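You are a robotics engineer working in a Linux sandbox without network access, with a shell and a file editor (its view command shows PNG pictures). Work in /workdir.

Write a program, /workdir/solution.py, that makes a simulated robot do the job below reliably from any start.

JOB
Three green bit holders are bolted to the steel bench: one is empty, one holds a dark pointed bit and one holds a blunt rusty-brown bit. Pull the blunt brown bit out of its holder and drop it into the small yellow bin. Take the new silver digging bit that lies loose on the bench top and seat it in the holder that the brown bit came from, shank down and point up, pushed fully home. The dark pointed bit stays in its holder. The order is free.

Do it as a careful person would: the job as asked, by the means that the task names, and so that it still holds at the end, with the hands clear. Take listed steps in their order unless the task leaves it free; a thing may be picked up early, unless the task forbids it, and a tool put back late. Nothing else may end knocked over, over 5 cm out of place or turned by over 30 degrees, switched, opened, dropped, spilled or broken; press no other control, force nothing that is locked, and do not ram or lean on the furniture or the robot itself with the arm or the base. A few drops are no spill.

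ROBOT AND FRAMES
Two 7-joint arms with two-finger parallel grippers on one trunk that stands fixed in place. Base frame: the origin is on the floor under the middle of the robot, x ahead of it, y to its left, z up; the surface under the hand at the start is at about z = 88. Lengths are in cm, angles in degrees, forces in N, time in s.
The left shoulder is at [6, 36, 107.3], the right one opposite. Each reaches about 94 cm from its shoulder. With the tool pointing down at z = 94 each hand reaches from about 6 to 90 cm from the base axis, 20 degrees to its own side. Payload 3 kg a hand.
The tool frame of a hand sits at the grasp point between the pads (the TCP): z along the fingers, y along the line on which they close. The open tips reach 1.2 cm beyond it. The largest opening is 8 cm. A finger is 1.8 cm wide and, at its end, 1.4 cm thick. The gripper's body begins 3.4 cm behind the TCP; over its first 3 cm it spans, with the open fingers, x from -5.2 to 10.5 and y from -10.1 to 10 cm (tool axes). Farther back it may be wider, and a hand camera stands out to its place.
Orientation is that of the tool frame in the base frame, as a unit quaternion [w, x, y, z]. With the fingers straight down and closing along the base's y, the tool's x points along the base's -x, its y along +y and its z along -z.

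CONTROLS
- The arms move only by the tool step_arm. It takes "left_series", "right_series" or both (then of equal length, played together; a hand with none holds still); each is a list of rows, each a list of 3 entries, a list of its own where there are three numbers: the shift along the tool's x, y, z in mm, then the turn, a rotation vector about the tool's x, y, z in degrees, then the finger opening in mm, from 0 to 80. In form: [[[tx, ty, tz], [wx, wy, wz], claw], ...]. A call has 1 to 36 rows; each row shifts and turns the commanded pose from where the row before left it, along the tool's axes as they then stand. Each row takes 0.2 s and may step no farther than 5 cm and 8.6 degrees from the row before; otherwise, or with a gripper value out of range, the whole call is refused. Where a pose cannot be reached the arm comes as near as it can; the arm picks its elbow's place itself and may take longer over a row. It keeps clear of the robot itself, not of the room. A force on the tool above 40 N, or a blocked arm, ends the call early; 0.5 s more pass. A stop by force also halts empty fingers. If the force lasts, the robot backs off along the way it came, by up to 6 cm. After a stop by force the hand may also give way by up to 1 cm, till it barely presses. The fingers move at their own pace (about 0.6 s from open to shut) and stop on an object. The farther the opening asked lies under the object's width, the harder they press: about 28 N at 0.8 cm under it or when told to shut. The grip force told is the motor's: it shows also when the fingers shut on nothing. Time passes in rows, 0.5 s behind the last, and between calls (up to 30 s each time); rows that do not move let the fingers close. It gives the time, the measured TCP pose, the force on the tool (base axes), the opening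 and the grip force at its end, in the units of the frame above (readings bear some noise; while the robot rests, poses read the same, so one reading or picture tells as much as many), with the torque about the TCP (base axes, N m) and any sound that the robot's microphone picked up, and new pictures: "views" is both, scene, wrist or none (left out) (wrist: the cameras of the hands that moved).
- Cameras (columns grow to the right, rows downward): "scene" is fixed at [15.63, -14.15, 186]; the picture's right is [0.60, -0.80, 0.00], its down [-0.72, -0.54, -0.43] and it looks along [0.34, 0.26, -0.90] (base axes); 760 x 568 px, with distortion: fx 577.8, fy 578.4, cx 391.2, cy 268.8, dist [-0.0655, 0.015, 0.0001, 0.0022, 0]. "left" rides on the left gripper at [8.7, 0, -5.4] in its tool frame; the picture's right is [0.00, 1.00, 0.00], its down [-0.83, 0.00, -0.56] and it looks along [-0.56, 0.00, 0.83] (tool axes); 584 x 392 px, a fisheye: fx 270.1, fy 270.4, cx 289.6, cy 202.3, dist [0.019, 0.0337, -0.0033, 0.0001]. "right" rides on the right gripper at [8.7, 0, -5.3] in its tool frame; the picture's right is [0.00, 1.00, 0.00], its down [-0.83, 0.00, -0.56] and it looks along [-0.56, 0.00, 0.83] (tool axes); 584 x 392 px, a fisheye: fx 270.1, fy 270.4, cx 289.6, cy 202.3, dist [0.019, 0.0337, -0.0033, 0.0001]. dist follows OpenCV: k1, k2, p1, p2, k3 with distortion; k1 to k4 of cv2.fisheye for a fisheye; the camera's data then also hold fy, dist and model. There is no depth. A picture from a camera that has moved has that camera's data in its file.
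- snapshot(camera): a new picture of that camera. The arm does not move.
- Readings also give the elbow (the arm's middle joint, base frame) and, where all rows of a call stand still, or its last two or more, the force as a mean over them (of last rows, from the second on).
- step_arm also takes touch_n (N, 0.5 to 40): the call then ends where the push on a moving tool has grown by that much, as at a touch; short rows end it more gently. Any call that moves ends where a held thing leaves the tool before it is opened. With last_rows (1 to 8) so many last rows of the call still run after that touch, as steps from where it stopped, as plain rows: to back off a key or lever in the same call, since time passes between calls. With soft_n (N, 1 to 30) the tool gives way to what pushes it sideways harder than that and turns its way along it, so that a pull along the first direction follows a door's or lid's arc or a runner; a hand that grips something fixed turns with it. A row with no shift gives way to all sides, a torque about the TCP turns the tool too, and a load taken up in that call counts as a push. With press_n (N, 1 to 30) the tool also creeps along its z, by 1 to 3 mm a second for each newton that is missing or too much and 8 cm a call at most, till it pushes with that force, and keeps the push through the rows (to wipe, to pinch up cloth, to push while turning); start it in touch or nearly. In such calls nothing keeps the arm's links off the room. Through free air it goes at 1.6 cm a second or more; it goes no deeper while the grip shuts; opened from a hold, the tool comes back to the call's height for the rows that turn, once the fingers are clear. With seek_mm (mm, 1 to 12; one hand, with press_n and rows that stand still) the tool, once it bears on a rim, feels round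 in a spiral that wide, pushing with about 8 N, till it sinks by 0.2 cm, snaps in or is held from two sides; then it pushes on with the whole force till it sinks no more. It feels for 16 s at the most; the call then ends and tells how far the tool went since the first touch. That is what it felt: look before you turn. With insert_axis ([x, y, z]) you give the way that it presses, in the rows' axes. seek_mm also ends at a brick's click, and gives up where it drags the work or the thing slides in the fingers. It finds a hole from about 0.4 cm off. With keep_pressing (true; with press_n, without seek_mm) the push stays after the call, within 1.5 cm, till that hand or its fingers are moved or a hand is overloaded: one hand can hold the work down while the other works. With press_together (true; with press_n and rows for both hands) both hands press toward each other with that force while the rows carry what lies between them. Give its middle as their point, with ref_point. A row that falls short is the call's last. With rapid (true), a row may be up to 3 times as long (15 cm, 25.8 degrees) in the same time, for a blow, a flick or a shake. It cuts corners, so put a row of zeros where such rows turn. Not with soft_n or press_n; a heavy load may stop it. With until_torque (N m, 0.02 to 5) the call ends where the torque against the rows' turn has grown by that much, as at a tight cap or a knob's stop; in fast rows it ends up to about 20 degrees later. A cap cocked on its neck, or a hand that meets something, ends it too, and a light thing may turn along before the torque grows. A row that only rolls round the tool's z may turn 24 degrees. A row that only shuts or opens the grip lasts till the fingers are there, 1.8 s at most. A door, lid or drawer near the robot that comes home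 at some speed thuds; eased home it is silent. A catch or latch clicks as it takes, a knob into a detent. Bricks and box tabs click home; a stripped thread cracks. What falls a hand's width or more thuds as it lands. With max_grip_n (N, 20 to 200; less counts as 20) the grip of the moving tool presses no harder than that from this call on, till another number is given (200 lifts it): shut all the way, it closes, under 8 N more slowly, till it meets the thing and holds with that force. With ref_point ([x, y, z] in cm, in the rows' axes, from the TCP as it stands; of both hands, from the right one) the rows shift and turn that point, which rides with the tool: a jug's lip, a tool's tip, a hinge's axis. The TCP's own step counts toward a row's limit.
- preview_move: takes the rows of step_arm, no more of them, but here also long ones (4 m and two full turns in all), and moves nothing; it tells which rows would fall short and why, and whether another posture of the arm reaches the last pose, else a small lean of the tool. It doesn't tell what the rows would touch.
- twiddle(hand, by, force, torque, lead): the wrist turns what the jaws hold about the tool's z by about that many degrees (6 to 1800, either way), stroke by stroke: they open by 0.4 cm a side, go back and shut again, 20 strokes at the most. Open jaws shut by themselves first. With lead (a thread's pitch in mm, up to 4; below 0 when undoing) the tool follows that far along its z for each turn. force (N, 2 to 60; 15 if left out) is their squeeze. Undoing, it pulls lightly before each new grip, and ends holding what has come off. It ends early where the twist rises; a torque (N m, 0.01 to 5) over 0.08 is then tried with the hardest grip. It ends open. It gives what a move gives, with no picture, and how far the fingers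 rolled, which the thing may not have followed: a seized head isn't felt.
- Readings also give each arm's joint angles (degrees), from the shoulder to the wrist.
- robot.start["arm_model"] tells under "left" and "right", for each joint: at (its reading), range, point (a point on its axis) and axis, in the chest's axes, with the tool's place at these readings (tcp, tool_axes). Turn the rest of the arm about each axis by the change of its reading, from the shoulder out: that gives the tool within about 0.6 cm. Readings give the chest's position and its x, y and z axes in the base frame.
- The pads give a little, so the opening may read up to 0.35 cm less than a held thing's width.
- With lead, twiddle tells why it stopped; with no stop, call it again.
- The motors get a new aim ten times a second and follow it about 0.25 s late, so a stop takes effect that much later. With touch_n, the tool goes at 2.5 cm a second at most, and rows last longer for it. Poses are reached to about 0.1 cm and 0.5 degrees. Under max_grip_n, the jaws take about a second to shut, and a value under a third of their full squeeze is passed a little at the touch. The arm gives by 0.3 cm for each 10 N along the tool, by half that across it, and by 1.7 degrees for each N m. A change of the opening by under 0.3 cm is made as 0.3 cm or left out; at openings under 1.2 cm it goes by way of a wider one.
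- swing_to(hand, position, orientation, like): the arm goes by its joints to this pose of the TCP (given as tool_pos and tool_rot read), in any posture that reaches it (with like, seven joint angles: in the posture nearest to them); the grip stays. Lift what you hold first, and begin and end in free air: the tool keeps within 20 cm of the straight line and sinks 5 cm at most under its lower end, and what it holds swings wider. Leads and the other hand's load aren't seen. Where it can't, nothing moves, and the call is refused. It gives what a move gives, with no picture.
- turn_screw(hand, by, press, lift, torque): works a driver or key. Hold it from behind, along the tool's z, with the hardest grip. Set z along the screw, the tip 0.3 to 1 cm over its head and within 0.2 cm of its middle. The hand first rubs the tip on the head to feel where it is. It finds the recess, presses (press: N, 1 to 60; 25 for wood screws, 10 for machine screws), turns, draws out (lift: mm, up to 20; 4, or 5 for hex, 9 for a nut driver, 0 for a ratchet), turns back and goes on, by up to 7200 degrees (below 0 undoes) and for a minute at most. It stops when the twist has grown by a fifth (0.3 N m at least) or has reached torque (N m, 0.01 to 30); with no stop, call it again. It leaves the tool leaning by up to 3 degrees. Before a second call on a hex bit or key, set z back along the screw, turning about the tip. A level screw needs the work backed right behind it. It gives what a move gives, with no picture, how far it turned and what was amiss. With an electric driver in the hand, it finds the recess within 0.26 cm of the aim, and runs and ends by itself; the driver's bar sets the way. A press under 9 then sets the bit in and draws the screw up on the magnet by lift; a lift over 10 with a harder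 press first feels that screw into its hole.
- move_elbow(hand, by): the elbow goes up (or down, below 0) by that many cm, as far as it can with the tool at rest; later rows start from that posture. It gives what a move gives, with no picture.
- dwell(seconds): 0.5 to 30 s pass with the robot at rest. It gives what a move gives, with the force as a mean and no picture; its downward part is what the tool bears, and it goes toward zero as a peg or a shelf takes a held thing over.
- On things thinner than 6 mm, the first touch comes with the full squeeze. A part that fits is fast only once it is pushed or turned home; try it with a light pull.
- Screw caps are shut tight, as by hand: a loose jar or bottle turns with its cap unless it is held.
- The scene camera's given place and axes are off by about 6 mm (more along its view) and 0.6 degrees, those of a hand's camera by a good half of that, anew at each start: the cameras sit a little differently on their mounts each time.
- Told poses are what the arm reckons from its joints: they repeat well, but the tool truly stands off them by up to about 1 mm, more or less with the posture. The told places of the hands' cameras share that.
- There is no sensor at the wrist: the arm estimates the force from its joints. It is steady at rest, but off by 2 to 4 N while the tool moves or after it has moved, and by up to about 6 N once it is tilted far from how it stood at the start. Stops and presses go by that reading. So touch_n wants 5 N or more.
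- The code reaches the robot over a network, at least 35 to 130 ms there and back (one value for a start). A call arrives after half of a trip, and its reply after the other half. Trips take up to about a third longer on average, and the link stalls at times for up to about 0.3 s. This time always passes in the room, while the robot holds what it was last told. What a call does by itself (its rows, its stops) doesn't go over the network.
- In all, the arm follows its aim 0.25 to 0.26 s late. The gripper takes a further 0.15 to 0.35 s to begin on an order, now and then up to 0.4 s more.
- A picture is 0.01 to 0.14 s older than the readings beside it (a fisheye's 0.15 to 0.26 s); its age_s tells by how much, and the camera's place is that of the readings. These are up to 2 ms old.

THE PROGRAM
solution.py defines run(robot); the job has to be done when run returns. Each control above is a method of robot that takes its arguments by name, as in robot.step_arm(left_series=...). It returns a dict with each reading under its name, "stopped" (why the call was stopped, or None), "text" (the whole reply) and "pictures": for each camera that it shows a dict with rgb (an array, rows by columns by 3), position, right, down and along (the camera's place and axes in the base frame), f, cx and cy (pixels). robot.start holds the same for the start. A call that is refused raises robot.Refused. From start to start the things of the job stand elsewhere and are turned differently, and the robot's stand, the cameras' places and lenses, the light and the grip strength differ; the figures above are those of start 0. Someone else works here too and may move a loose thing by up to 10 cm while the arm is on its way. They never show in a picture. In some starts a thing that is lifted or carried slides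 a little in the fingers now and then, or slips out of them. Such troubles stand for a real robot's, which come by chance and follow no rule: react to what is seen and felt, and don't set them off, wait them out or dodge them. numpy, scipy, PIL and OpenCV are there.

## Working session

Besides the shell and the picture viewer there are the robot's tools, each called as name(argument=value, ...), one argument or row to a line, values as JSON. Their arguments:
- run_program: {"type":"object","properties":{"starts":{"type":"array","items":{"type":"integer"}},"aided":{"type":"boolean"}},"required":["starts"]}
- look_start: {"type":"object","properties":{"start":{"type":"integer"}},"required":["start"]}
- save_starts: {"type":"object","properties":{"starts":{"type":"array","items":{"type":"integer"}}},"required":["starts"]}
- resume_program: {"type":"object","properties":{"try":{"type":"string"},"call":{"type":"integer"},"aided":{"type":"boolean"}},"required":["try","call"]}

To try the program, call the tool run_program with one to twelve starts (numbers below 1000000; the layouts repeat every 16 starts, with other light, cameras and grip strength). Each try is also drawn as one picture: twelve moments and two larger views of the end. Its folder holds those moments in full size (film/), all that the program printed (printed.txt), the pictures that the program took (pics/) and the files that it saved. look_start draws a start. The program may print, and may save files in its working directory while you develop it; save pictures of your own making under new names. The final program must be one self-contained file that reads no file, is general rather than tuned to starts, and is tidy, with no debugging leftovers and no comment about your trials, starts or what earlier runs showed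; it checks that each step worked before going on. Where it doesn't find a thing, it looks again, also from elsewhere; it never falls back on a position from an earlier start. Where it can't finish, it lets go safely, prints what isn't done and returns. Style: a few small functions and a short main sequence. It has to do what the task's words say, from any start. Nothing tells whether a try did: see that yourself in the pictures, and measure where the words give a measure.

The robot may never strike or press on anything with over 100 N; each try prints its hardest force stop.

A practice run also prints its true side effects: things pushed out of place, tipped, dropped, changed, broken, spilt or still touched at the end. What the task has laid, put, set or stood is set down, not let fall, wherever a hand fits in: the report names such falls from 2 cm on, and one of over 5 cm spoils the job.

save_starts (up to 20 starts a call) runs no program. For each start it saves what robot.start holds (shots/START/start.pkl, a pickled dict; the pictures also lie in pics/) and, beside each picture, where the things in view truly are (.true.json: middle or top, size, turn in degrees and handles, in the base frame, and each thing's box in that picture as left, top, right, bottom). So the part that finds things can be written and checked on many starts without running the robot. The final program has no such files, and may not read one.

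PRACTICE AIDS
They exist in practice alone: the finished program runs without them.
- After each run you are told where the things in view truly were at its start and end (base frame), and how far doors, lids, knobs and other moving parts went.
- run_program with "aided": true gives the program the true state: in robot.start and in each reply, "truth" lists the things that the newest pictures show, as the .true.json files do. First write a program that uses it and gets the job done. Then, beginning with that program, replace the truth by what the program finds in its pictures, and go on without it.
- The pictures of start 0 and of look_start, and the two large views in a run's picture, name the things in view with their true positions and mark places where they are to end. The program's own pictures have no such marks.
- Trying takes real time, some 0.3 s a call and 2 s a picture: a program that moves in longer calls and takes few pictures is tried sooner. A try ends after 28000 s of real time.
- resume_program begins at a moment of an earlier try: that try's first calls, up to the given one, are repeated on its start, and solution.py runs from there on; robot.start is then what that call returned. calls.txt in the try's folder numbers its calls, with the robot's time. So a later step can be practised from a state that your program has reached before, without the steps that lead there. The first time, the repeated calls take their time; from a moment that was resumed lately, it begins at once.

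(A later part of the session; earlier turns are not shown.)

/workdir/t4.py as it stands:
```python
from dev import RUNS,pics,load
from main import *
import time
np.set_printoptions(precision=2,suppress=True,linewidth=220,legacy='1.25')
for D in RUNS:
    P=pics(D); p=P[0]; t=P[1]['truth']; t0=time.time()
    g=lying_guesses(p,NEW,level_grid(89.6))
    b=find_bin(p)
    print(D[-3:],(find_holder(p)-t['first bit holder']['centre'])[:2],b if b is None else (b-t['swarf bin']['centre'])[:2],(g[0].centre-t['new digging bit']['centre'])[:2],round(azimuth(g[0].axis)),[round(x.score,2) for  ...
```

```bash
cd /workdir && ls && wc -l main.py hook.py dev.py vis.py t4.py && cat main.py
```

```text
base.py
dev.py
hook.py
main.py
pics
runs
shots
show.py
solution.py
start0
t1.py
t2.py
t3.py
t4.py
v
vis.py
  662 main.py
   43 hook.py
   37 dev.py
  131 vis.py
    9 t4.py
  882 total
"""Drop the blunt brown bit into the yellow bin and seat the new silver bit in its holder.

The left hand does the work. Lengths are in cm and angles in degrees, in the base frame.
"""
from collections import namedtuple

import cv2
import numpy as np
from scipy import ndimage
from scipy.optimize import least_squares
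from scipy.spatial.transform import Rotation

X, Y, Z = np.eye(3)
BENCH_Z = 88.0
TRAVEL_Z = BENCH_Z + 17
PARK_Z = BENCH_Z + 48
SHOULDER = np.array([6.0, 36.0, 107.3])
CAMERA_AT, CAMERA_ALONG = np.array([8.7, 0, -5.4]), np.array([-0.56, 0, 0.83])
ATTEMPTS = 6

# Sizes of the things; heights count from the bench top.
BOLT_HEIGHT, HOLDER_HEIGHT, BIN_HEIGHT = 1.33, 4.7, 7.5
LYING_HEIGHT = 1.6  # of the collar's middle of a lying bit
HOME_HEIGHT = 5.3  # of the collar's middle of the new bit once it is home
HALF_LENGTH = 4.1  # of the new bit, whose collar is in its middle

# Ranges of hue and saturation.
COLOURS = {"green": (90, 128, 0.42, 1), "brown": (13, 27, 0.36, 0.66),
           "yellow": (35, 50, 0.66, 1), "grey": (0, 360, 0, 0.2)}

# A profile lists (length, radius) from the shank's end to the tip, with the collar at 0.
Kind = namedtuple("Kind", "name colour profile grip_at")
OLD = Kind("brown bit", "brown", np.array([
    (-4.05, 0), (-4.05, 0.97), (-0.3, 0.97), (-0.3, 1.75), (0.28, 1.75), (0.95, 1.3),
    (1.95, 0.95), (1.95, 0)]), 1.0)
NEW = Kind("silver bit", "grey", np.array([
    (-4.05, 0), (-4.05, 0.95), (-0.15, 0.95), (-0.15, 1.76), (0.32, 1.76), (0.72, 1.19),
    (2.9, 0.79), (2.9, 0.45), (4.05, 0)]), 0.0)

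Bit = namedtuple("Bit", "centre axis score")  # the collar's middle and the way to the tip
Site = namedtuple("Site", "mouth bench heading overview")  # heading: across the holders' row


class Setback(Exception):
    """A step did not work out."""


# ---------------------------------------------------------------- geometry

def unit(v):
    return v / np.linalg.norm(v, axis=-1, keepdims=True)


def turn(axis, degrees):
    return Rotation.from_rotvec(axis * degrees, degrees=True).as_matrix()


def azimuth(v):
    return np.degrees(np.arctan2(v[1], v[0]))


def at_height(point, z):
    return np.array([point[0], point[1], z])


def apart(a, b):
    return np.hypot(a[0] - b[0], a[1] - b[1])


def tool(heading, lean=0):
    """Fingers down, camera on the side of `heading`; `lean` swings the fingers that way."""
    return turn(Z, heading) @ turn(X, 180) @ turn(Y, lean)


def twist(position, heading):
    """How far a heading turns the left wrist from the middle of its range."""
    return (heading - azimuth(position - SHOULDER) - 130 + 180) % 360 - 180


# ---------------------------------------------------------------- cameras

def project(pic, points):
    d, k = points - pic["position"], pic["dist"]
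    x, y, z = d @ pic["right"], d @ pic["down"], d @ pic["along"]
    if pic["model"] == "fisheye":
        r = np.hypot(x, y) + 1e-9
        angle = np.arctan2(r, z)
        gain = angle * np.polyval([*k[::-1], 1], angle ** 2) / r
        u, v = x * gain, y * gain
    else:
        x, y = x / z, y / z
        r2 = x * x + y * y
        gain = np.polyval([k[4], k[1], k[0], 1], r2) + 2 * (k[2] * y + k[3] * x)
        u, v = x * gain + k[3] * r2, y * gain + k[2] * r2
    return np.stack([pic["f"] * u + pic["cx"], pic["fy"] * v + pic["cy"]], -1)


def sample(image, pixels):
    return cv2.remap(np.float32(image), np.float32(pixels), None, cv2.INTER_LINEAR)


def level_grid(z, middle=(65, 5), half=45, pitch=0.2):
    """Points of a level square; by default it covers the left hand's reach."""
    span = np.arange(-half, half, pitch)
    x, y = np.meshgrid(middle[0] + span, middle[1] + span)
    return np.dstack([x, y, np.full_like(x, z)])


def remounted(pic, mount):
    """The picture with its camera shifted and turned along the camera's own axes."""
    axes = np.array([pic["right"], pic["down"], pic["along"]])
    right, down, along = Rotation.from_rotvec(mount[3:]).as_matrix().T @ axes
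    return dict(pic, position=pic["position"] + mount[:3] @ axes,
                right=right, down=down, along=along)


def coloured(pic, colour, points):
    """Which of the points show this colour, once the picture's colour cast is taken out."""
    rgb = cv2.GaussianBlur(np.float32(pic["rgb"]), (0, 0), 0.7) + 1
    high = rgb.max(2)
    grey = rgb[(high > 50) & (high < 240) & (rgb.min(2) > 0.72 * high)]
    if len(grey):
        rgb /= np.median(grey / grey.mean(1, keepdims=True), axis=0)
    hue, saturation, value = cv2.split(cv2.cvtColor(rgb, cv2.COLOR_RGB2HSV))
    h0, h1, s0, s1 = COLOURS[colour]
    mask = (hue >= h0) & (hue <= h1) & (saturation >= s0) & (saturation <= s1)
    mask &= value > (0.5 if colour == "grey" else 0.15) * np.percentile(value, 65)
    return sample(mask, project(pic, points)) > 0.5


def blobs(mask, least):
    """The connected parts of a mask with at least that many cells, largest first."""
    labels, _ = ndimage.label(mask)
    sizes = np.bincount(labels.ravel())[1:]
    return [labels == i + 1 for i in np.argsort(-sizes) if sizes[i] >= least]


def hull(mask):
    corners = cv2.convexHull(cv2.findNonZero(np.uint8(mask)))
    return cv2.fillConvexPoly(np.zeros(mask.shape, np.uint8), corners, 1) > 0


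def edge_field(rgb):
    """Edge directions as doubled-angle vectors, about as long for faint edges as for hard."""
    image = cv2.GaussianBlur(np.log(np.float32(rgb) + 30), (0, 0), 0.9)
    field = ((cv2.Sobel(image, -1, 1, 0) + 1j * cv2.Sobel(image, -1, 0, 1)) ** 2).mean(2) / 64
    field /= -np.sqrt((abs(field) + 1e-5) * (ndimage.maximum_filter(abs(field), 5) + 1.5e-4))
    return np.dstack([field.real, field.imag])


def doubled(directions):
    x, y = np.moveaxis(unit(directions), -1, 0)
    return np.stack([x * x - y * y, 2 * x * y], -1)


# ---------------------------------------------------------------- finding things

def find_holder(pic):
    """The mouth of the green holder that has something brown in it, or None."""
    grid = level_grid(BENCH_Z + HOLDER_HEIGHT + 1)
    green = coloured(pic, "green", grid)
    for blob in blobs(coloured(pic, "brown", grid), 80):
        around = ndimage.binary_dilation(blob, iterations=6) & ~blob
        if green[around].mean() > 0.35:
            return grid[blob].mean(0) - Z
    return None


def find_bin(pic):
    """The middle of the yellow thing with the bin's footprint, or None."""
    floor, rim = level_grid(BENCH_Z + 1), level_grid(BENCH_Z + BIN_HEIGHT - 1)
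    for low in blobs(coloured(pic, "yellow", floor), 1500):
        for high in blobs(coloured(pic, "yellow", rim), 1500):
            footprint = np.float32(floor[hull(low) & hull(high)][:, :2])
            if len(footprint) > 2600:
                middle, sides, _ = cv2.minAreaRect(footprint)
                if 9 < min(sides) < 13 and 12 < max(sides) < 17:
                    return at_height(middle, BENCH_Z)
    return None


def find_bolts(pic, mouth):
    """The bolt heads on the green plates round a holder."""
    grid = level_grid(BENCH_Z + BOLT_HEIGHT, mouth, 16, 0.05)
    green, grey = coloured(pic, "green", grid), coloured(pic, "grey", grid)
    return np.array([grid[blob].mean(0)
                     for blob in blobs(ndimage.binary_fill_holes(green) & ~green, 200)
                     if grey[blob].mean() > 0.4 and np.ptp(grid[blob], axis=0).max() < 2])


def calibrate(pics, mouth):
    """The hand camera's mounting error and the bench's height, from several views of bolts."""
    bolts, views = np.zeros((0, 3)), []
    for pic in pics:
        seen = find_bolts(pic, mouth)
        if len(seen) < 2:
            continue
        gaps = (bolts[None] - seen[:, None]).reshape(-1, 3)
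        gap = max(gaps, default=0, key=lambda g: np.sum(np.linalg.norm(gaps - g, axis=1) < 0.5)
                  - np.linalg.norm(g))
        fresh = (np.linalg.norm(bolts - (seen + gap)[:, None], axis=2) > 0.9).all(1)
        bolts = np.vstack([bolts, seen[fresh] + gap])
        which = np.linalg.norm(bolts - (seen + gap)[:, None], axis=2).argmin(1)
        views.append((pic, which, project(pic, seen)))
    if len(views) < len(pics) - 1:
        raise Setback("the holders' bolts were not seen")

    def misfit(x):
        heads = np.c_[x[7:].reshape(-1, 2), np.full(len(bolts), x[6] + BOLT_HEIGHT)]
        errors = [(project(remounted(pic, x[:6]), heads[which]) - pixels).ravel()
                  for pic, which, pixels in views]
        return np.concatenate(errors + [x[:3] / 0.35, x[3:6] / 0.006])

    x = least_squares(misfit, np.r_[np.zeros(6), BENCH_Z, bolts[:, :2].ravel()],
                      loss="soft_l1", x_scale="jac").x
    return x[:6], x[6]


def outline(profile, eye):
    """Points and directions of a bit's visible edges; x is its axis, the eye is at [x, y, 0]."""
    points, directions = [], []
    for before, (s, r), after in zip(profile, profile[1:], profile[2:]):
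        u, v = unit((s, r) - before), unit(after - (s, r))
        if u[0] * v[1] < u[1] * v[0]:  # a crease that runs round the bit
            angle = np.arange(0, 2 * np.pi, 0.15 / r)
            out = np.c_[0 * angle, np.cos(angle), np.sin(angle)]
            facing = np.maximum(*[(out @ eye - r) * w[0] - (eye[0] - s) * w[1] for w in (u, v)])
            points.append(s * X + r * out[facing > 0])
            directions.append(np.cross(X, out[facing > 0]))
        cos = (r + (eye[0] - s) * v[1] / v[0]) / eye[1] if v[0] else 1
        for side in (1, -1) if abs(cos) < 1 else ():  # the two flanks of a cone
            out = cos * Y + side * np.sqrt(1 - cos ** 2) * Z
            along = np.arange(0.07, np.linalg.norm(after - (s, r)), 0.15)[:, None]
            points.append(s * X + r * out + along * (v[0] * X + v[1] * out))
            directions.append(np.ones_like(along) * (v[0] * X + v[1] * out))
    points, directions = np.vstack(points), np.vstack(directions)
    sight = points[:, None] + unit(eye - points)[:, None] * np.arange(0.1, 6, 0.1)[:, None]
    inside = np.hypot(sight[..., 1], sight[..., 2]) < np.interp(sight[..., 0], *profile.T) - 0.02
    return points[~inside.any(1)], directions[~inside.any(1)]


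def edge_match(pic, field, profile, centres, axes):
    """How well a bit's outline lies on the picture's edges, for many poses near the first."""
    sides = unit(np.cross(axes, pic["position"] - centres))
    frames = np.stack([axes, np.cross(sides, axes), sides], 1)
    points, directions = outline(profile, frames[0] @ (pic["position"] - centres[0]))
    pixels = project(pic, centres[:, None] + points @ frames)
    onward = project(pic, centres[:, None] + (points + 0.01 * directions) @ frames) - pixels
    return (sample(field, pixels) * doubled(onward)).sum(2).mean(1)


def fit_bit(pics, profile, centre, axis, shift, lean):
    """The pose near a guess that fits the pictures best; shift and lean say how near."""
    rng, fields = np.random.default_rng(0), [edge_field(pic["rgb"]) for pic in pics]
    best = np.zeros((1, 6))
    for spread in (1, 0.5, 0.35, 0.25, 0.17, 0.12, 0.08, 0.05, 0.03):
        x = np.vstack([best, rng.choice(best, 400) + spread * rng.normal(size=(400, 6))])
        centres, axes = centre + x[:, :3] * shift, unit(axis + x[:, 3:] * np.radians(lean))
        scores = 0
        for pic, field in zip(pics, fields):
            pixels = np.max(shift) * pic["f"] / np.linalg.norm(pic["position"] - centre)
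            field = cv2.GaussianBlur(field, (0, 0), max(0.8, 0.25 * spread * pixels))
            scores += edge_match(pic, field, profile, centres, axes) / len(pics)
        order = np.argsort(0.01 * scores.max() * (x * x).sum(1) - scores)
        best = x[order[:20]]
    return Bit(centres[order[0]], axes[order[0]], scores[order[0]])


def fit_standing(pics, kind, site):
    """The bit that stands in the holder, or None."""
    bit = max((fit_bit(pics, kind.profile[2:], site.mouth + up * Z, Z, 0.6, 1.5)
               for up in (0.6, 1.8, 3)), key=lambda bit: bit.score)
    head = level_grid(bit.centre[2] + 1, bit.centre, 0.8)
    if (bit.score > 0.25 and apart(bit.centre, site.mouth) < 1
            and coloured(pics[-1], kind.colour, head).mean() > 0.5):
        return bit
    return None


def lying_guesses(pic, kind, grid):
    """The few places on a grid that look most like a lying bit, best first."""
    field = cv2.GaussianBlur(edge_field(sample(pic["rgb"], project(pic, grid))), (0, 0), 0.8)
    points, directions = outline(kind.profile, 100 * Y)
    axes, scores = [turn(Z, angle) @ X for angle in range(0, 360, 8)], []
    for axis in axes:
        frame = np.array([axis, Z, np.cross(axis, Z)])[:, :2]
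        columns, rows = np.rint(points @ frame / 0.2).astype(int).T + 25
        stencil = np.zeros((51, 51, 2), np.float32)
        stencil[rows, columns] = doubled(directions @ frame) / len(points)
        scores.append(sum(cv2.filter2D(field[..., i], -1, stencil[..., i]) for i in (0, 1)))
    top = np.max(scores, 0) * cv2.blur(np.float32(coloured(pic, kind.colour, grid)), (9, 9))
    peaks = np.argwhere((top == ndimage.maximum_filter(top, 15)) & (top > 0.08))
    return sorted((Bit(grid[i, j], axes[np.argmax([s[i, j] for s in scores])], top[i, j])
                   for i, j in peaks), key=lambda bit: -bit.score)[:4]


def changed_places(pic, earlier, kind):
    """Places where something of a bit's size and colour has turned up since a picture."""
    grid = level_grid(BENCH_Z + 2.5)
    now, then = (np.log(sample(p["rgb"], project(p, grid)) + 30) for p in (pic, earlier))
    change = cv2.GaussianBlur(now - then, (0, 0), 1)
    change = abs(change - np.median(change[change.any(2)], axis=0)).max(2)
    colour = coloured(pic, kind.colour, grid)
    return [grid[blob & colour].mean(0)
            for blob in blobs(cv2.GaussianBlur(change, (0, 0), 2) > 0.08, 120)
            if blob.sum() < 1500 and colour[blob].mean() > 0.2]


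def free_spot(pic, site):
    """The barest place of the bench top within easy reach."""
    grid = level_grid(site.bench)
    bare = ndimage.median_filter(coloured(pic, "grey", grid), 5) & (grid[..., 0] > site.mouth[0])
    room = ndimage.distance_transform_edt(bare) * (apart(np.moveaxis(grid, 2, 0), SHOULDER) < 72)
    return grid[np.unravel_index(room.argmax(), room.shape)]


# ---------------------------------------------------------------- the arm

class Arm:
    def __init__(self, robot, side):
        self.robot, self.side, self.reading = robot, side, robot.start
        self.claw, self.holding, self.mount = 60, False, np.zeros(6)

    @property
    def position(self):
        return np.array(self.reading[self.side + "_tool_pos"])

    @property
    def rotation(self):
        return Rotation.from_quat(np.roll(self.reading[self.side + "_tool_rot"], -1)).as_matrix()

    def play(self, rows, **options):
        """Run rows of (shift, turn); True if they were stopped early."""
        series = [[list(shift), list(spin), self.claw] for shift, spin in np.array(rows).tolist()]
        for first in range(0, len(series), 36):
            options[self.side + "_series"] = series[first:first + 36]
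            self.reading = self.robot.step_arm(**options)
            if self.holding and self.reading[self.side + "_width"] < 1.2:
                self.holding = False
                raise Setback("the bit is not in the fingers")
            if self.reading["stopped"]:
                return True
        return False

    def move(self, position, rotation=None, speed=16, **options):
        """Go straight to a pose; with touch_n, True if it ended at a touch."""
        start, way = self.rotation, position - self.position
        spin = Rotation.from_matrix(np.eye(3) if rotation is None else start.T @ rotation)
        spin = spin.as_rotvec(degrees=True)
        count = int(max(np.linalg.norm(way) / (0.2 * speed), np.linalg.norm(spin) / 8)) + 1
        stopped = self.play([(10 * way @ start @ turn(spin, i / count) / count, spin / count)
                             for i in range(count)], **options)
        if not options and (stopped or np.linalg.norm(position - self.position) > 2):
            raise Setback(self.reading["stopped"] or "a place is out of reach")
        return stopped

    def travel(self, position, rotation):
        """Go to a pose by way of the travel height, turning within the wrist's range."""
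        if self.position[2] < TRAVEL_Z - 1:
            self.move(at_height(self.position, TRAVEL_Z))
        above = at_height(position, max(position[2], TRAVEL_Z))
        heading = azimuth(self.rotation[:, 1]) + 90
        by = twist(above, azimuth(rotation[:, 1]) + 90) - twist(self.position, heading)
        if abs(by) > 120:
            self.move((self.position + above) / 2, tool(heading + by / 2))
        self.move(above, rotation)
        if position[2] < TRAVEL_Z:
            self.move(position, rotation)

    def hold_still(self, rows=1, **options):
        return self.play(np.zeros((rows, 2, 3)), **options)

    def grasp(self):
        self.claw, self.holding = 0, True
        self.hold_still(2)

    def release(self):
        self.claw, self.holding = 55, False
        self.hold_still(2)

    def park(self):
        side = 1 if self.side == "left" else -1
        self.travel(np.array([32, 34 * side, PARK_Z]), tool(180))

    def look(self, camera=None):
        """A picture, taken once the arm has come to rest."""
        self.reading = self.robot.dwell(seconds=0.5)
        pic = self.robot.snapshot(camera=camera or self.side)["pictures"][camera or self.side]
        return pic if camera else remounted(pic, self.mount)

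    def look_at(self, point, heading, lean=0, distance=22):
        rotation = tool(heading, lean)
        self.travel(point - rotation @ (CAMERA_AT + distance * CAMERA_ALONG), rotation)
        return self.look()

    def surveys(self):
        """Pictures of the bench from one viewpoint after another."""
        yield self.look("scene")
        self.park()
        yield self.look("scene")
        for x, y in ((45, 15), (48, -2), (66, 0), (68, 22)):
            yield self.look_at(np.array([x, y, BENCH_Z]), 180, 15, 45)

    def search(self, finder, name):
        for pic in self.surveys():
            found = finder(pic)
            if found is not None:
                return found
        raise Setback(f"the {name} was not found")


# ---------------------------------------------------------------- the steps

def measure_site(arm):
    """Find the brown bit's holder and calibrate the hand camera on its bolts."""
    arm.park()
    overview = arm.look("scene")
    mouth = arm.search(find_holder, "holder with the brown bit")
    arm.mount = np.zeros(6)
    pics = [arm.look_at(mouth, *view) for view in
            ((180, 30, 28), (180, 0, 17), (90, 15, 21), (0, 20, 25), (0, 0, 17))]
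    arm.mount, bench = calibrate(pics, mouth)
    pics = [remounted(pic, arm.mount) for pic in pics]
    grid = level_grid(bench + 1, mouth, 24)
    row = np.linalg.eigh(np.cov(grid[coloured(pics[0], "green", grid)].T))[1][:, -1]
    mouth = find_holder(pics[0])
    if mouth is not None:
        site = Site(at_height(mouth, bench + HOLDER_HEIGHT), bench, azimuth(row) % 180 - 90, overview)
        bit = fit_standing(pics, OLD, site)
        if bit:
            return site._replace(mouth=at_height(bit.centre, site.mouth[2]))
    raise Setback("the brown bit was not seen from close by")


def look_in_holder(arm, kind, site):
    pics = [arm.look_at(site.mouth + 2 * Z, site.heading + by, 0, 17) for by in (0, 90)]
    return fit_standing(pics, kind, site)


def look_at_loose(arm, kind, place, site):
    """The pose of a loose bit at about that place, or None."""
    pics = [arm.look_at(place, 90, 0, 25)]
    arm.move(arm.position + 6 * X)
    pics.append(arm.look())
    grid = level_grid(site.bench + LYING_HEIGHT, place, 12)
    guesses = [bit[:2] for bit in lying_guesses(pics[0], kind, grid)]
    guesses += [(place, axis) for axis in [Z, -Z] + [turn(Z, a) @ X for a in range(0, 360, 30)]]
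    bit = max((fit_bit(pics, kind.profile, *guess, 1.0, 14) for guess in guesses),
              key=lambda bit: bit.score)
    bit = fit_bit(pics, kind.profile, bit.centre, bit.axis, 0.4, 6)
    body = level_grid(bit.centre[2], bit.centre, 0.8)
    return bit if bit.score > 0.22 and coloured(pics[0], kind.colour, body).mean() > 0.5 else None


def find_loose(arm, kind, site):
    """Look for a loose bit all over the bench and confirm it from close by."""
    tried = [site.mouth]
    for pic in arm.surveys():
        guesses = lying_guesses(pic, kind, level_grid(site.bench + LYING_HEIGHT))
        places = [bit.centre for bit in guesses if bit.score > 0.16]
        if np.allclose(pic["position"], site.overview["position"]):
            places += changed_places(pic, site.overview, kind)
        for place in places:
            if (apart(place, SHOULDER) < 82 and place[0] > site.mouth[0] - 6
                    and min(apart(place, other) for other in tried) > 3):
                tried.append(place)
                bit = look_at_loose(arm, kind, place, site)
                if bit:
                    return bit
    raise Setback(f"the {kind.name} was not found")


def grip_point(kind, bit, site):
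    """On the bit's axis, with the palm clear of the bit and the tips clear of the bench."""
    point = bit.centre + kind.grip_at * bit.axis
    top = bit.centre[2] + (kind.profile[:, 0] * bit.axis[2]).max()
    return at_height(point, max(point[2], top - 3.2, site.bench + LYING_HEIGHT))


def grip_rotations(kind, bit, site):
    """Ways to take a loose bit, best first: camera on the side of the tip, square to the axis."""
    dip = -np.degrees(np.arcsin(bit.axis[2]))
    heading = azimuth(bit.axis) if abs(dip) < 70 else site.heading
    ways = [(heading, -dip)] if kind is NEW and 5 < dip < 25 else []
    ways += [(heading + by, 0) for by in (0, 180, 30, 210, -30, 150)]
    return [tool(*way) for way in ways if abs(twist(bit.centre, way[0])) < 152]


def pick_up(arm, kind, site):
    """Lift a loose bit; gives its pose in the tool's frame."""
    bit = find_loose(arm, kind, site)
    for rotation in grip_rotations(kind, bit, site):
        arm.travel(grip_point(kind, bit, site) + 11 * Z, rotation)
        pics = [arm.look()]
        if arm.move(grip_point(kind, bit, site) + 4 * Z, rotation, touch_n=9):
            continue
        pics.append(arm.look())
        if fit_bit(pics[1:], kind.profile, bit.centre, bit.axis, 0.2, 3).score < 0.18:
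            raise Setback(f"the {kind.name} is no longer where it was seen")
        bit = fit_bit(pics, kind.profile, bit.centre, bit.axis, 0.2, 3)
        point = grip_point(kind, bit, site)
        arm.move(point, rotation, touch_n=9)
        if arm.position[2] < point[2] + 0.6:
            arm.grasp()
            held = Bit((bit.centre - arm.position) @ rotation * [1, 0, 1],
                       unit(bit.axis @ rotation * [1, 0, 1]), bit.score)
            arm.move(arm.position + 4 * Z, speed=8)
            return held
    raise Setback(f"the hand has no room round the {kind.name}")


def set_down(arm, site):
    """Lay the held bit on a bare part of the bench."""
    spot = free_spot(arm.look("scene"), site)
    arm.travel(spot + 10 * Z, tool(azimuth(spot - SHOULDER) + 40))
    arm.move(spot + (LYING_HEIGHT - 0.2) * Z, speed=2, touch_n=6)
    arm.release()


def pull_out(arm, site):
    head = site.mouth + 1.6 * Z
    arm.travel(head + 6 * Z, tool(site.heading))
    if arm.move(head, tool(site.heading), touch_n=10) and arm.position[2] > head[2] + 0.5:
        raise Setback("the fingers did not get round the brown bit")
    arm.grasp()
    arm.move(head + 4.5 * Z, speed=2.5)


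def hover_over_bin(arm, place):
    """Follow the bin till the hand is over it, leaning out if it is far; gives the last view."""
    for _ in range(ATTEMPTS):
        lean = np.interp(apart(place, SHOULDER), (72, 85, 92), (0, 32, 58))
        rotation = tool(azimuth(place - SHOULDER), lean)
        arm.travel(at_height(place - 2 * rotation[:, 2], TRAVEL_Z + 1), rotation)
        pic = arm.look()
        seen = find_bin(pic)
        if seen is not None and apart(seen, place) < 1.5:
            return seen, pic
        place = arm.search(find_bin, "yellow bin") if seen is None else seen
    raise Setback("the hand did not get over the bin")


def lies_in_bin(arm, place):
    place, pic = hover_over_bin(arm, place)
    grid = level_grid(BENCH_Z + 3, place, 10)
    inside = ndimage.binary_erosion(hull(coloured(pic, "yellow", grid)), iterations=2)
    return bool(blobs(coloured(pic, "brown", grid) & inside, 70))


def discard_old_bit(arm, site, again):
    place = arm.search(find_bin, "yellow bin")
    if again and lies_in_bin(arm, place):
        return
    if not again or look_in_holder(arm, OLD, site):
        pull_out(arm, site)
    else:
        pick_up(arm, OLD, site)
    place, _ = hover_over_bin(arm, place)
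    lowest_edge = arm.rotation[2] @ [-5.2, 0, -3.4]
    arm.move(at_height(place - 2 * arm.rotation[:, 2], site.bench + BIN_HEIGHT + 2.5 - lowest_edge),
             touch_n=10)
    arm.release()
    if not lies_in_bin(arm, place):
        raise Setback("the brown bit is not seen in the bin")


def aim_at_holder(arm, held, site, gap):
    """The tool's pose that holds the bit upright with its shank `gap` over the holder."""
    rotation = tool(site.heading, np.degrees(np.arctan2(held.axis[0], -held.axis[2])))
    rotation = Rotation.align_vectors([Z], [rotation @ held.axis])[0].as_matrix() @ rotation
    return site.mouth + (HALF_LENGTH + gap) * Z - rotation @ held.centre, rotation


def look_in_hand(arm, held):
    """The new bit's pose in the tool's frame; it may have slid since `held`."""
    pic, rotation = arm.look(), arm.rotation
    centre, axis = arm.position + rotation @ held.centre, rotation @ held.axis
    bit = max((fit_bit([pic], NEW.profile, centre - slid * axis, axis, 0.5, 4)
               for slid in (0, 0.8, 1.6, 2.4)), key=lambda bit: bit.score)
    if bit.score < 0.25:
        raise Setback("the silver bit is not seen between the fingers")
    return Bit((bit.centre - arm.position) @ rotation, bit.axis @ rotation, bit.score)


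def insert(arm, held, site):
    """Start the shank in the holder, far enough for the bit to stand there."""
    def depth():
        return site.mouth[2] + HALF_LENGTH - (arm.position + arm.rotation @ held.centre)[2]

    arm.travel(*aim_at_holder(arm, held, site, 4))
    for _ in range(3):
        for gap in (1.5, 0.6):
            held = look_in_hand(arm, held)
            arm.move(*aim_at_holder(arm, held, site, gap), speed=6)
        arm.move(*aim_at_holder(arm, held, site, -1.9), speed=1.5, touch_n=8)
        if depth() < 1:
            arm.hold_still(3, press_n=8, seek_mm=6, insert_axis=list(-held.axis))
        held = look_in_hand(arm, held)
        if depth() > 1:
            arm.release()
            return
    raise Setback("the shank did not enter the holder")


def stand_new_bit(arm, site, again):
    if again and look_in_holder(arm, NEW, site):
        return
    held = pick_up(arm, NEW, site)
    if held.axis[0] < -0.15 or held.axis[2] > 0.12:
        raise Setback("the silver bit needs another grip")
    insert(arm, held, site)
    if not look_in_holder(arm, NEW, site):
        raise Setback("the silver bit is not seen in the holder")


def press_home(arm, site, again):
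    """Push on the bit's tip with a fingertip, then check its height."""
    tip = at_height(site.mouth, site.bench + HOME_HEIGHT + HALF_LENGTH)
    rotation = tool(site.heading + 90)
    home = tip - rotation @ [0, 0.6, 1.2]
    arm.travel(home + 4 * Z, rotation)
    arm.claw = 0
    arm.hold_still()
    arm.move(home - 1.3 * Z, rotation, speed=0.7, touch_n=31)
    arm.move(home + 4 * Z)
    arm.release()
    bit = look_in_holder(arm, NEW, site)
    if not bit or bit.centre[2] > site.bench + HOME_HEIGHT + 0.25:
        raise Setback("the silver bit is not seen fully home")


def let_go(arm, site):
    if arm.holding:
        set_down(arm, site)
    arm.release()


def keep_trying(step, arm, site):
    for attempt in range(ATTEMPTS):
        try:
            if attempt:
                let_go(arm, site)
            return step(arm, site, attempt > 0)
        except Setback as setback:
            if attempt == ATTEMPTS - 1:
                raise
            print(f"Trying again: {setback}.")


def run(robot):
    arm, other, site = Arm(robot, "left"), Arm(robot, "right"), None
    other.move(at_height(other.position, PARK_Z - 6))
    other.park()
    site = measure_site(arm)
    try:
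        for step in (discard_old_bit, stand_new_bit, press_home):
            keep_trying(step, arm, site)
        print("Done.")
    except Setback as setback:
        print(f"Not done: {setback}.")
        let_go(arm, site)
    arm.park()
```

```bash
cd /workdir && cat hook.py dev.py t4.py show.py
```

```text
# ---- development wrapper
import pickle as _pk, time as _tm
_LOG=open('log.txt','w'); _TR={}; _PICS=[]; _ST={}
np.set_printoptions(precision=2,suppress=True,linewidth=250,legacy='1.25')
def _log(*a): print(round(_ST.get('clock',0),1),*a,file=_LOG,flush=True)
def _true(kind):
    t=_TR.get({'n':'new digging bit','o':'blunt digging bit','b':'swarf bin'}[kind]); return t and (t['centre'],t['yaw'],t['tilt'])
class _Proxy:
    def __init__(s,r): s.r=r; s.start=r.start; s.Refused=r.Refused; s.note(r.start)
    def note(s,x):
        _ST.update(x)
        for t in x.get('truth') or []: _TR[t['name']]=t
        return x
    def dwell(s,**k): return s.note(s.r.dwell(**k))
    def preview_move(s,**k): return s.r.preview_move(**k)
    def snapshot(s,camera):
        x=s.note(s.r.snapshot(camera=camera)); p=dict(x['pictures'][camera],cam=camera,truth=dict(_TR),clock=_ST['clock'],pos=_ST['left_tool_pos'],rot=_ST['left_tool_rot']); _PICS.append(p); _log('  pic',len(_PICS)-1,camera); return x
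    def step_arm(s,**k):
        x=s.note(s.r.step_arm(**k)); h='left' if 'left_series' in k else 'right'
        _log('  step',h[0],len(k[h+'_series']),{a:b for a,b in k.items() if 'series' not in a},x[h+'_tool_pos'],'F',x[h+'_wrist_force'],'w',x[h+'_width'],'q',[round(q) for q in x[h+'_joint angles']],(x['stopped'] or '')[:110]); return x
def _short(v):
    if isinstance(v,Bit): return f'Bit({v.centre} {v.axis} {v.score:.2f})'
    if isinstance(v,Site): return f'Site({v.mouth} {v.bench:.2f} {v.heading:.1f})'
    if isinstance(v,dict): return 'pic'
    if isinstance(v,(tuple,list)): return '['+', '.join(_short(u) for u in v)+']'
    return str(v)
def _wrap(name,kinds):
    if name not in globals(): return
    f=globals()[name]
    def g(*a,**k):
        try: v=f(*a,**k)
        except Setback as e: _log(name,'SETBACK',e); raise
        ks=kinds if kinds!='k' else ('n' if any(x is NEW for x in a) else 'o')
        extra=[_true(c) for c in ks] if _TR else []
        if name=='look_in_hand' and _TR: extra=['true in tool',(np.array(_true('n')[0])-a[0].position)@a[0].rotation,_true('n')[1:]]
        _log(name,_short(v),*extra); return v
    globals()[name]=g
for _n,_k in dict(find_holder='',find_bin='b',calibrate='',measure_site='o',fit_standing='k',lying_guesses='',changed_places='',look_at_loose='k',pick_up='k',look_in_hand='n',lies_in_bin='ob',free_spot='',insert='n',press_home='n',pull_out='',set_down='').items(): _wrap(_n,_k)
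_run=run
def run(robot):
    try: _run(_Proxy(robot))
    finally: _pk.dump(_PICS,open('mypics.pkl','wb'))
import pickle, json, glob, numpy as np, cv2
def load(s):
    st=pickle.load(open(f'shots/{s}/start.pkl','rb'))
    tr={}
    for f in sorted(glob.glob(f'shots/{s}/pics/*.true.json')):
        for t in json.load(open(f))['things']: tr[t['name']]=t
    return st,tr
def save(name,rgb): cv2.imwrite(name,rgb[...,::-1] if rgb.ndim==3 else rgb)
def grid(ims,n):
    ims=list(ims)
    while len(ims)%n: ims.append(np.zeros_like(ims[0]))
    return np.vstack([np.hstack(ims[i:i+n]) for i in range(0,len(ims),n)])
def project(pic,P):
    d=np.asarray(P,float)-pic['position']
    x,y,z=d@pic['right'],d@pic['down'],d@pic['along']
    k=pic['dist']
    if pic['model']=='fisheye':
        r=np.hypot(x,y)+1e-9; t=np.arctan2(r,z); t2=t*t
        s=t*(1+t2*(k[0]+t2*(k[1]+t2*(k[2]+t2*k[3]))))/r; u,v=x*s,y*s
    else:
        x,y=x/z,y/z; r2=x*x+y*y; s=1+r2*(k[0]+r2*(k[1]+r2*k[4]))
        u=x*s+2*k[2]*x*y+k[3]*(r2+2*x*x); v=y*s+k[2]*(r2+2*y*y)+2*k[3]*x*y
    return np.stack([pic['f']*u+pic['cx'],pic['fy']*v+pic['cy']],-1)
def plane(pic,c,a,b,ha,hb,res):
    u=np.arange(-ha*res,ha*res+1)/res; v=np.arange(-hb*res,hb*res+1)/res
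    P=np.asarray(c,float)+u[None,:,None]*np.asarray(a)+v[:,None,None]*np.asarray(b)
    uv=project(pic,P).astype(np.float32)
    return cv2.remap(pic['rgb'],uv[...,0],uv[...,1],cv2.INTER_CUBIC)
def ticks(im,res):
    im=im.copy()
    for i in range(0,im.shape[0],res):
        for j in range(0,im.shape[1],res): cv2.circle(im,(j,i),1,(255,0,0),-1)
    cv2.circle(im,(im.shape[1]//2,im.shape[0]//2),3,(255,255,0),-1)
    return im
def pics(D):
    return pickle.load(open(D+'/mypics.pkl','rb'))
RUNS=sorted(glob.glob('runs/00[56]_*'))
from dev import RUNS,pics,load
from main import *
import time
np.set_printoptions(precision=2,suppress=True,linewidth=220,legacy='1.25')
for D in RUNS:
    P=pics(D); p=P[0]; t=P[1]['truth']; t0=time.time()
    g=lying_guesses(p,NEW,level_grid(89.6))
    b=find_bin(p)
    print(D[-3:],(find_holder(p)-t['first bit holder']['centre'])[:2],b if b is None else (b-t['swarf bin']['centre'])[:2],(g[0].centre-t['new digging bit']['centre'])[:2],round(azimuth(g[0].axis)),[round(x.score,2) for x in g],g[1].centre[:2],[round(x.score,2) for x in lying_guesses(p,OLD,level_grid(89.6))],np.array(changed_places(P[-1],p,NEW))[:,:2].round().tolist(),round(time.time()-t0,1))
import sys
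from dev import *
D=sorted(glob.glob('runs/*'))[-1] if len(sys.argv)<2 else sys.argv[1]
P=pickle.load(open(D+'/mypics.pkl','rb'))
save('v/a.png',cv2.resize(grid([p['rgb'] if p['cam']!='scene' else cv2.resize(p['rgb'],(584,392)) for p in P],4),None,fx=.7,fy=.7,interpolation=cv2.INTER_AREA))
```

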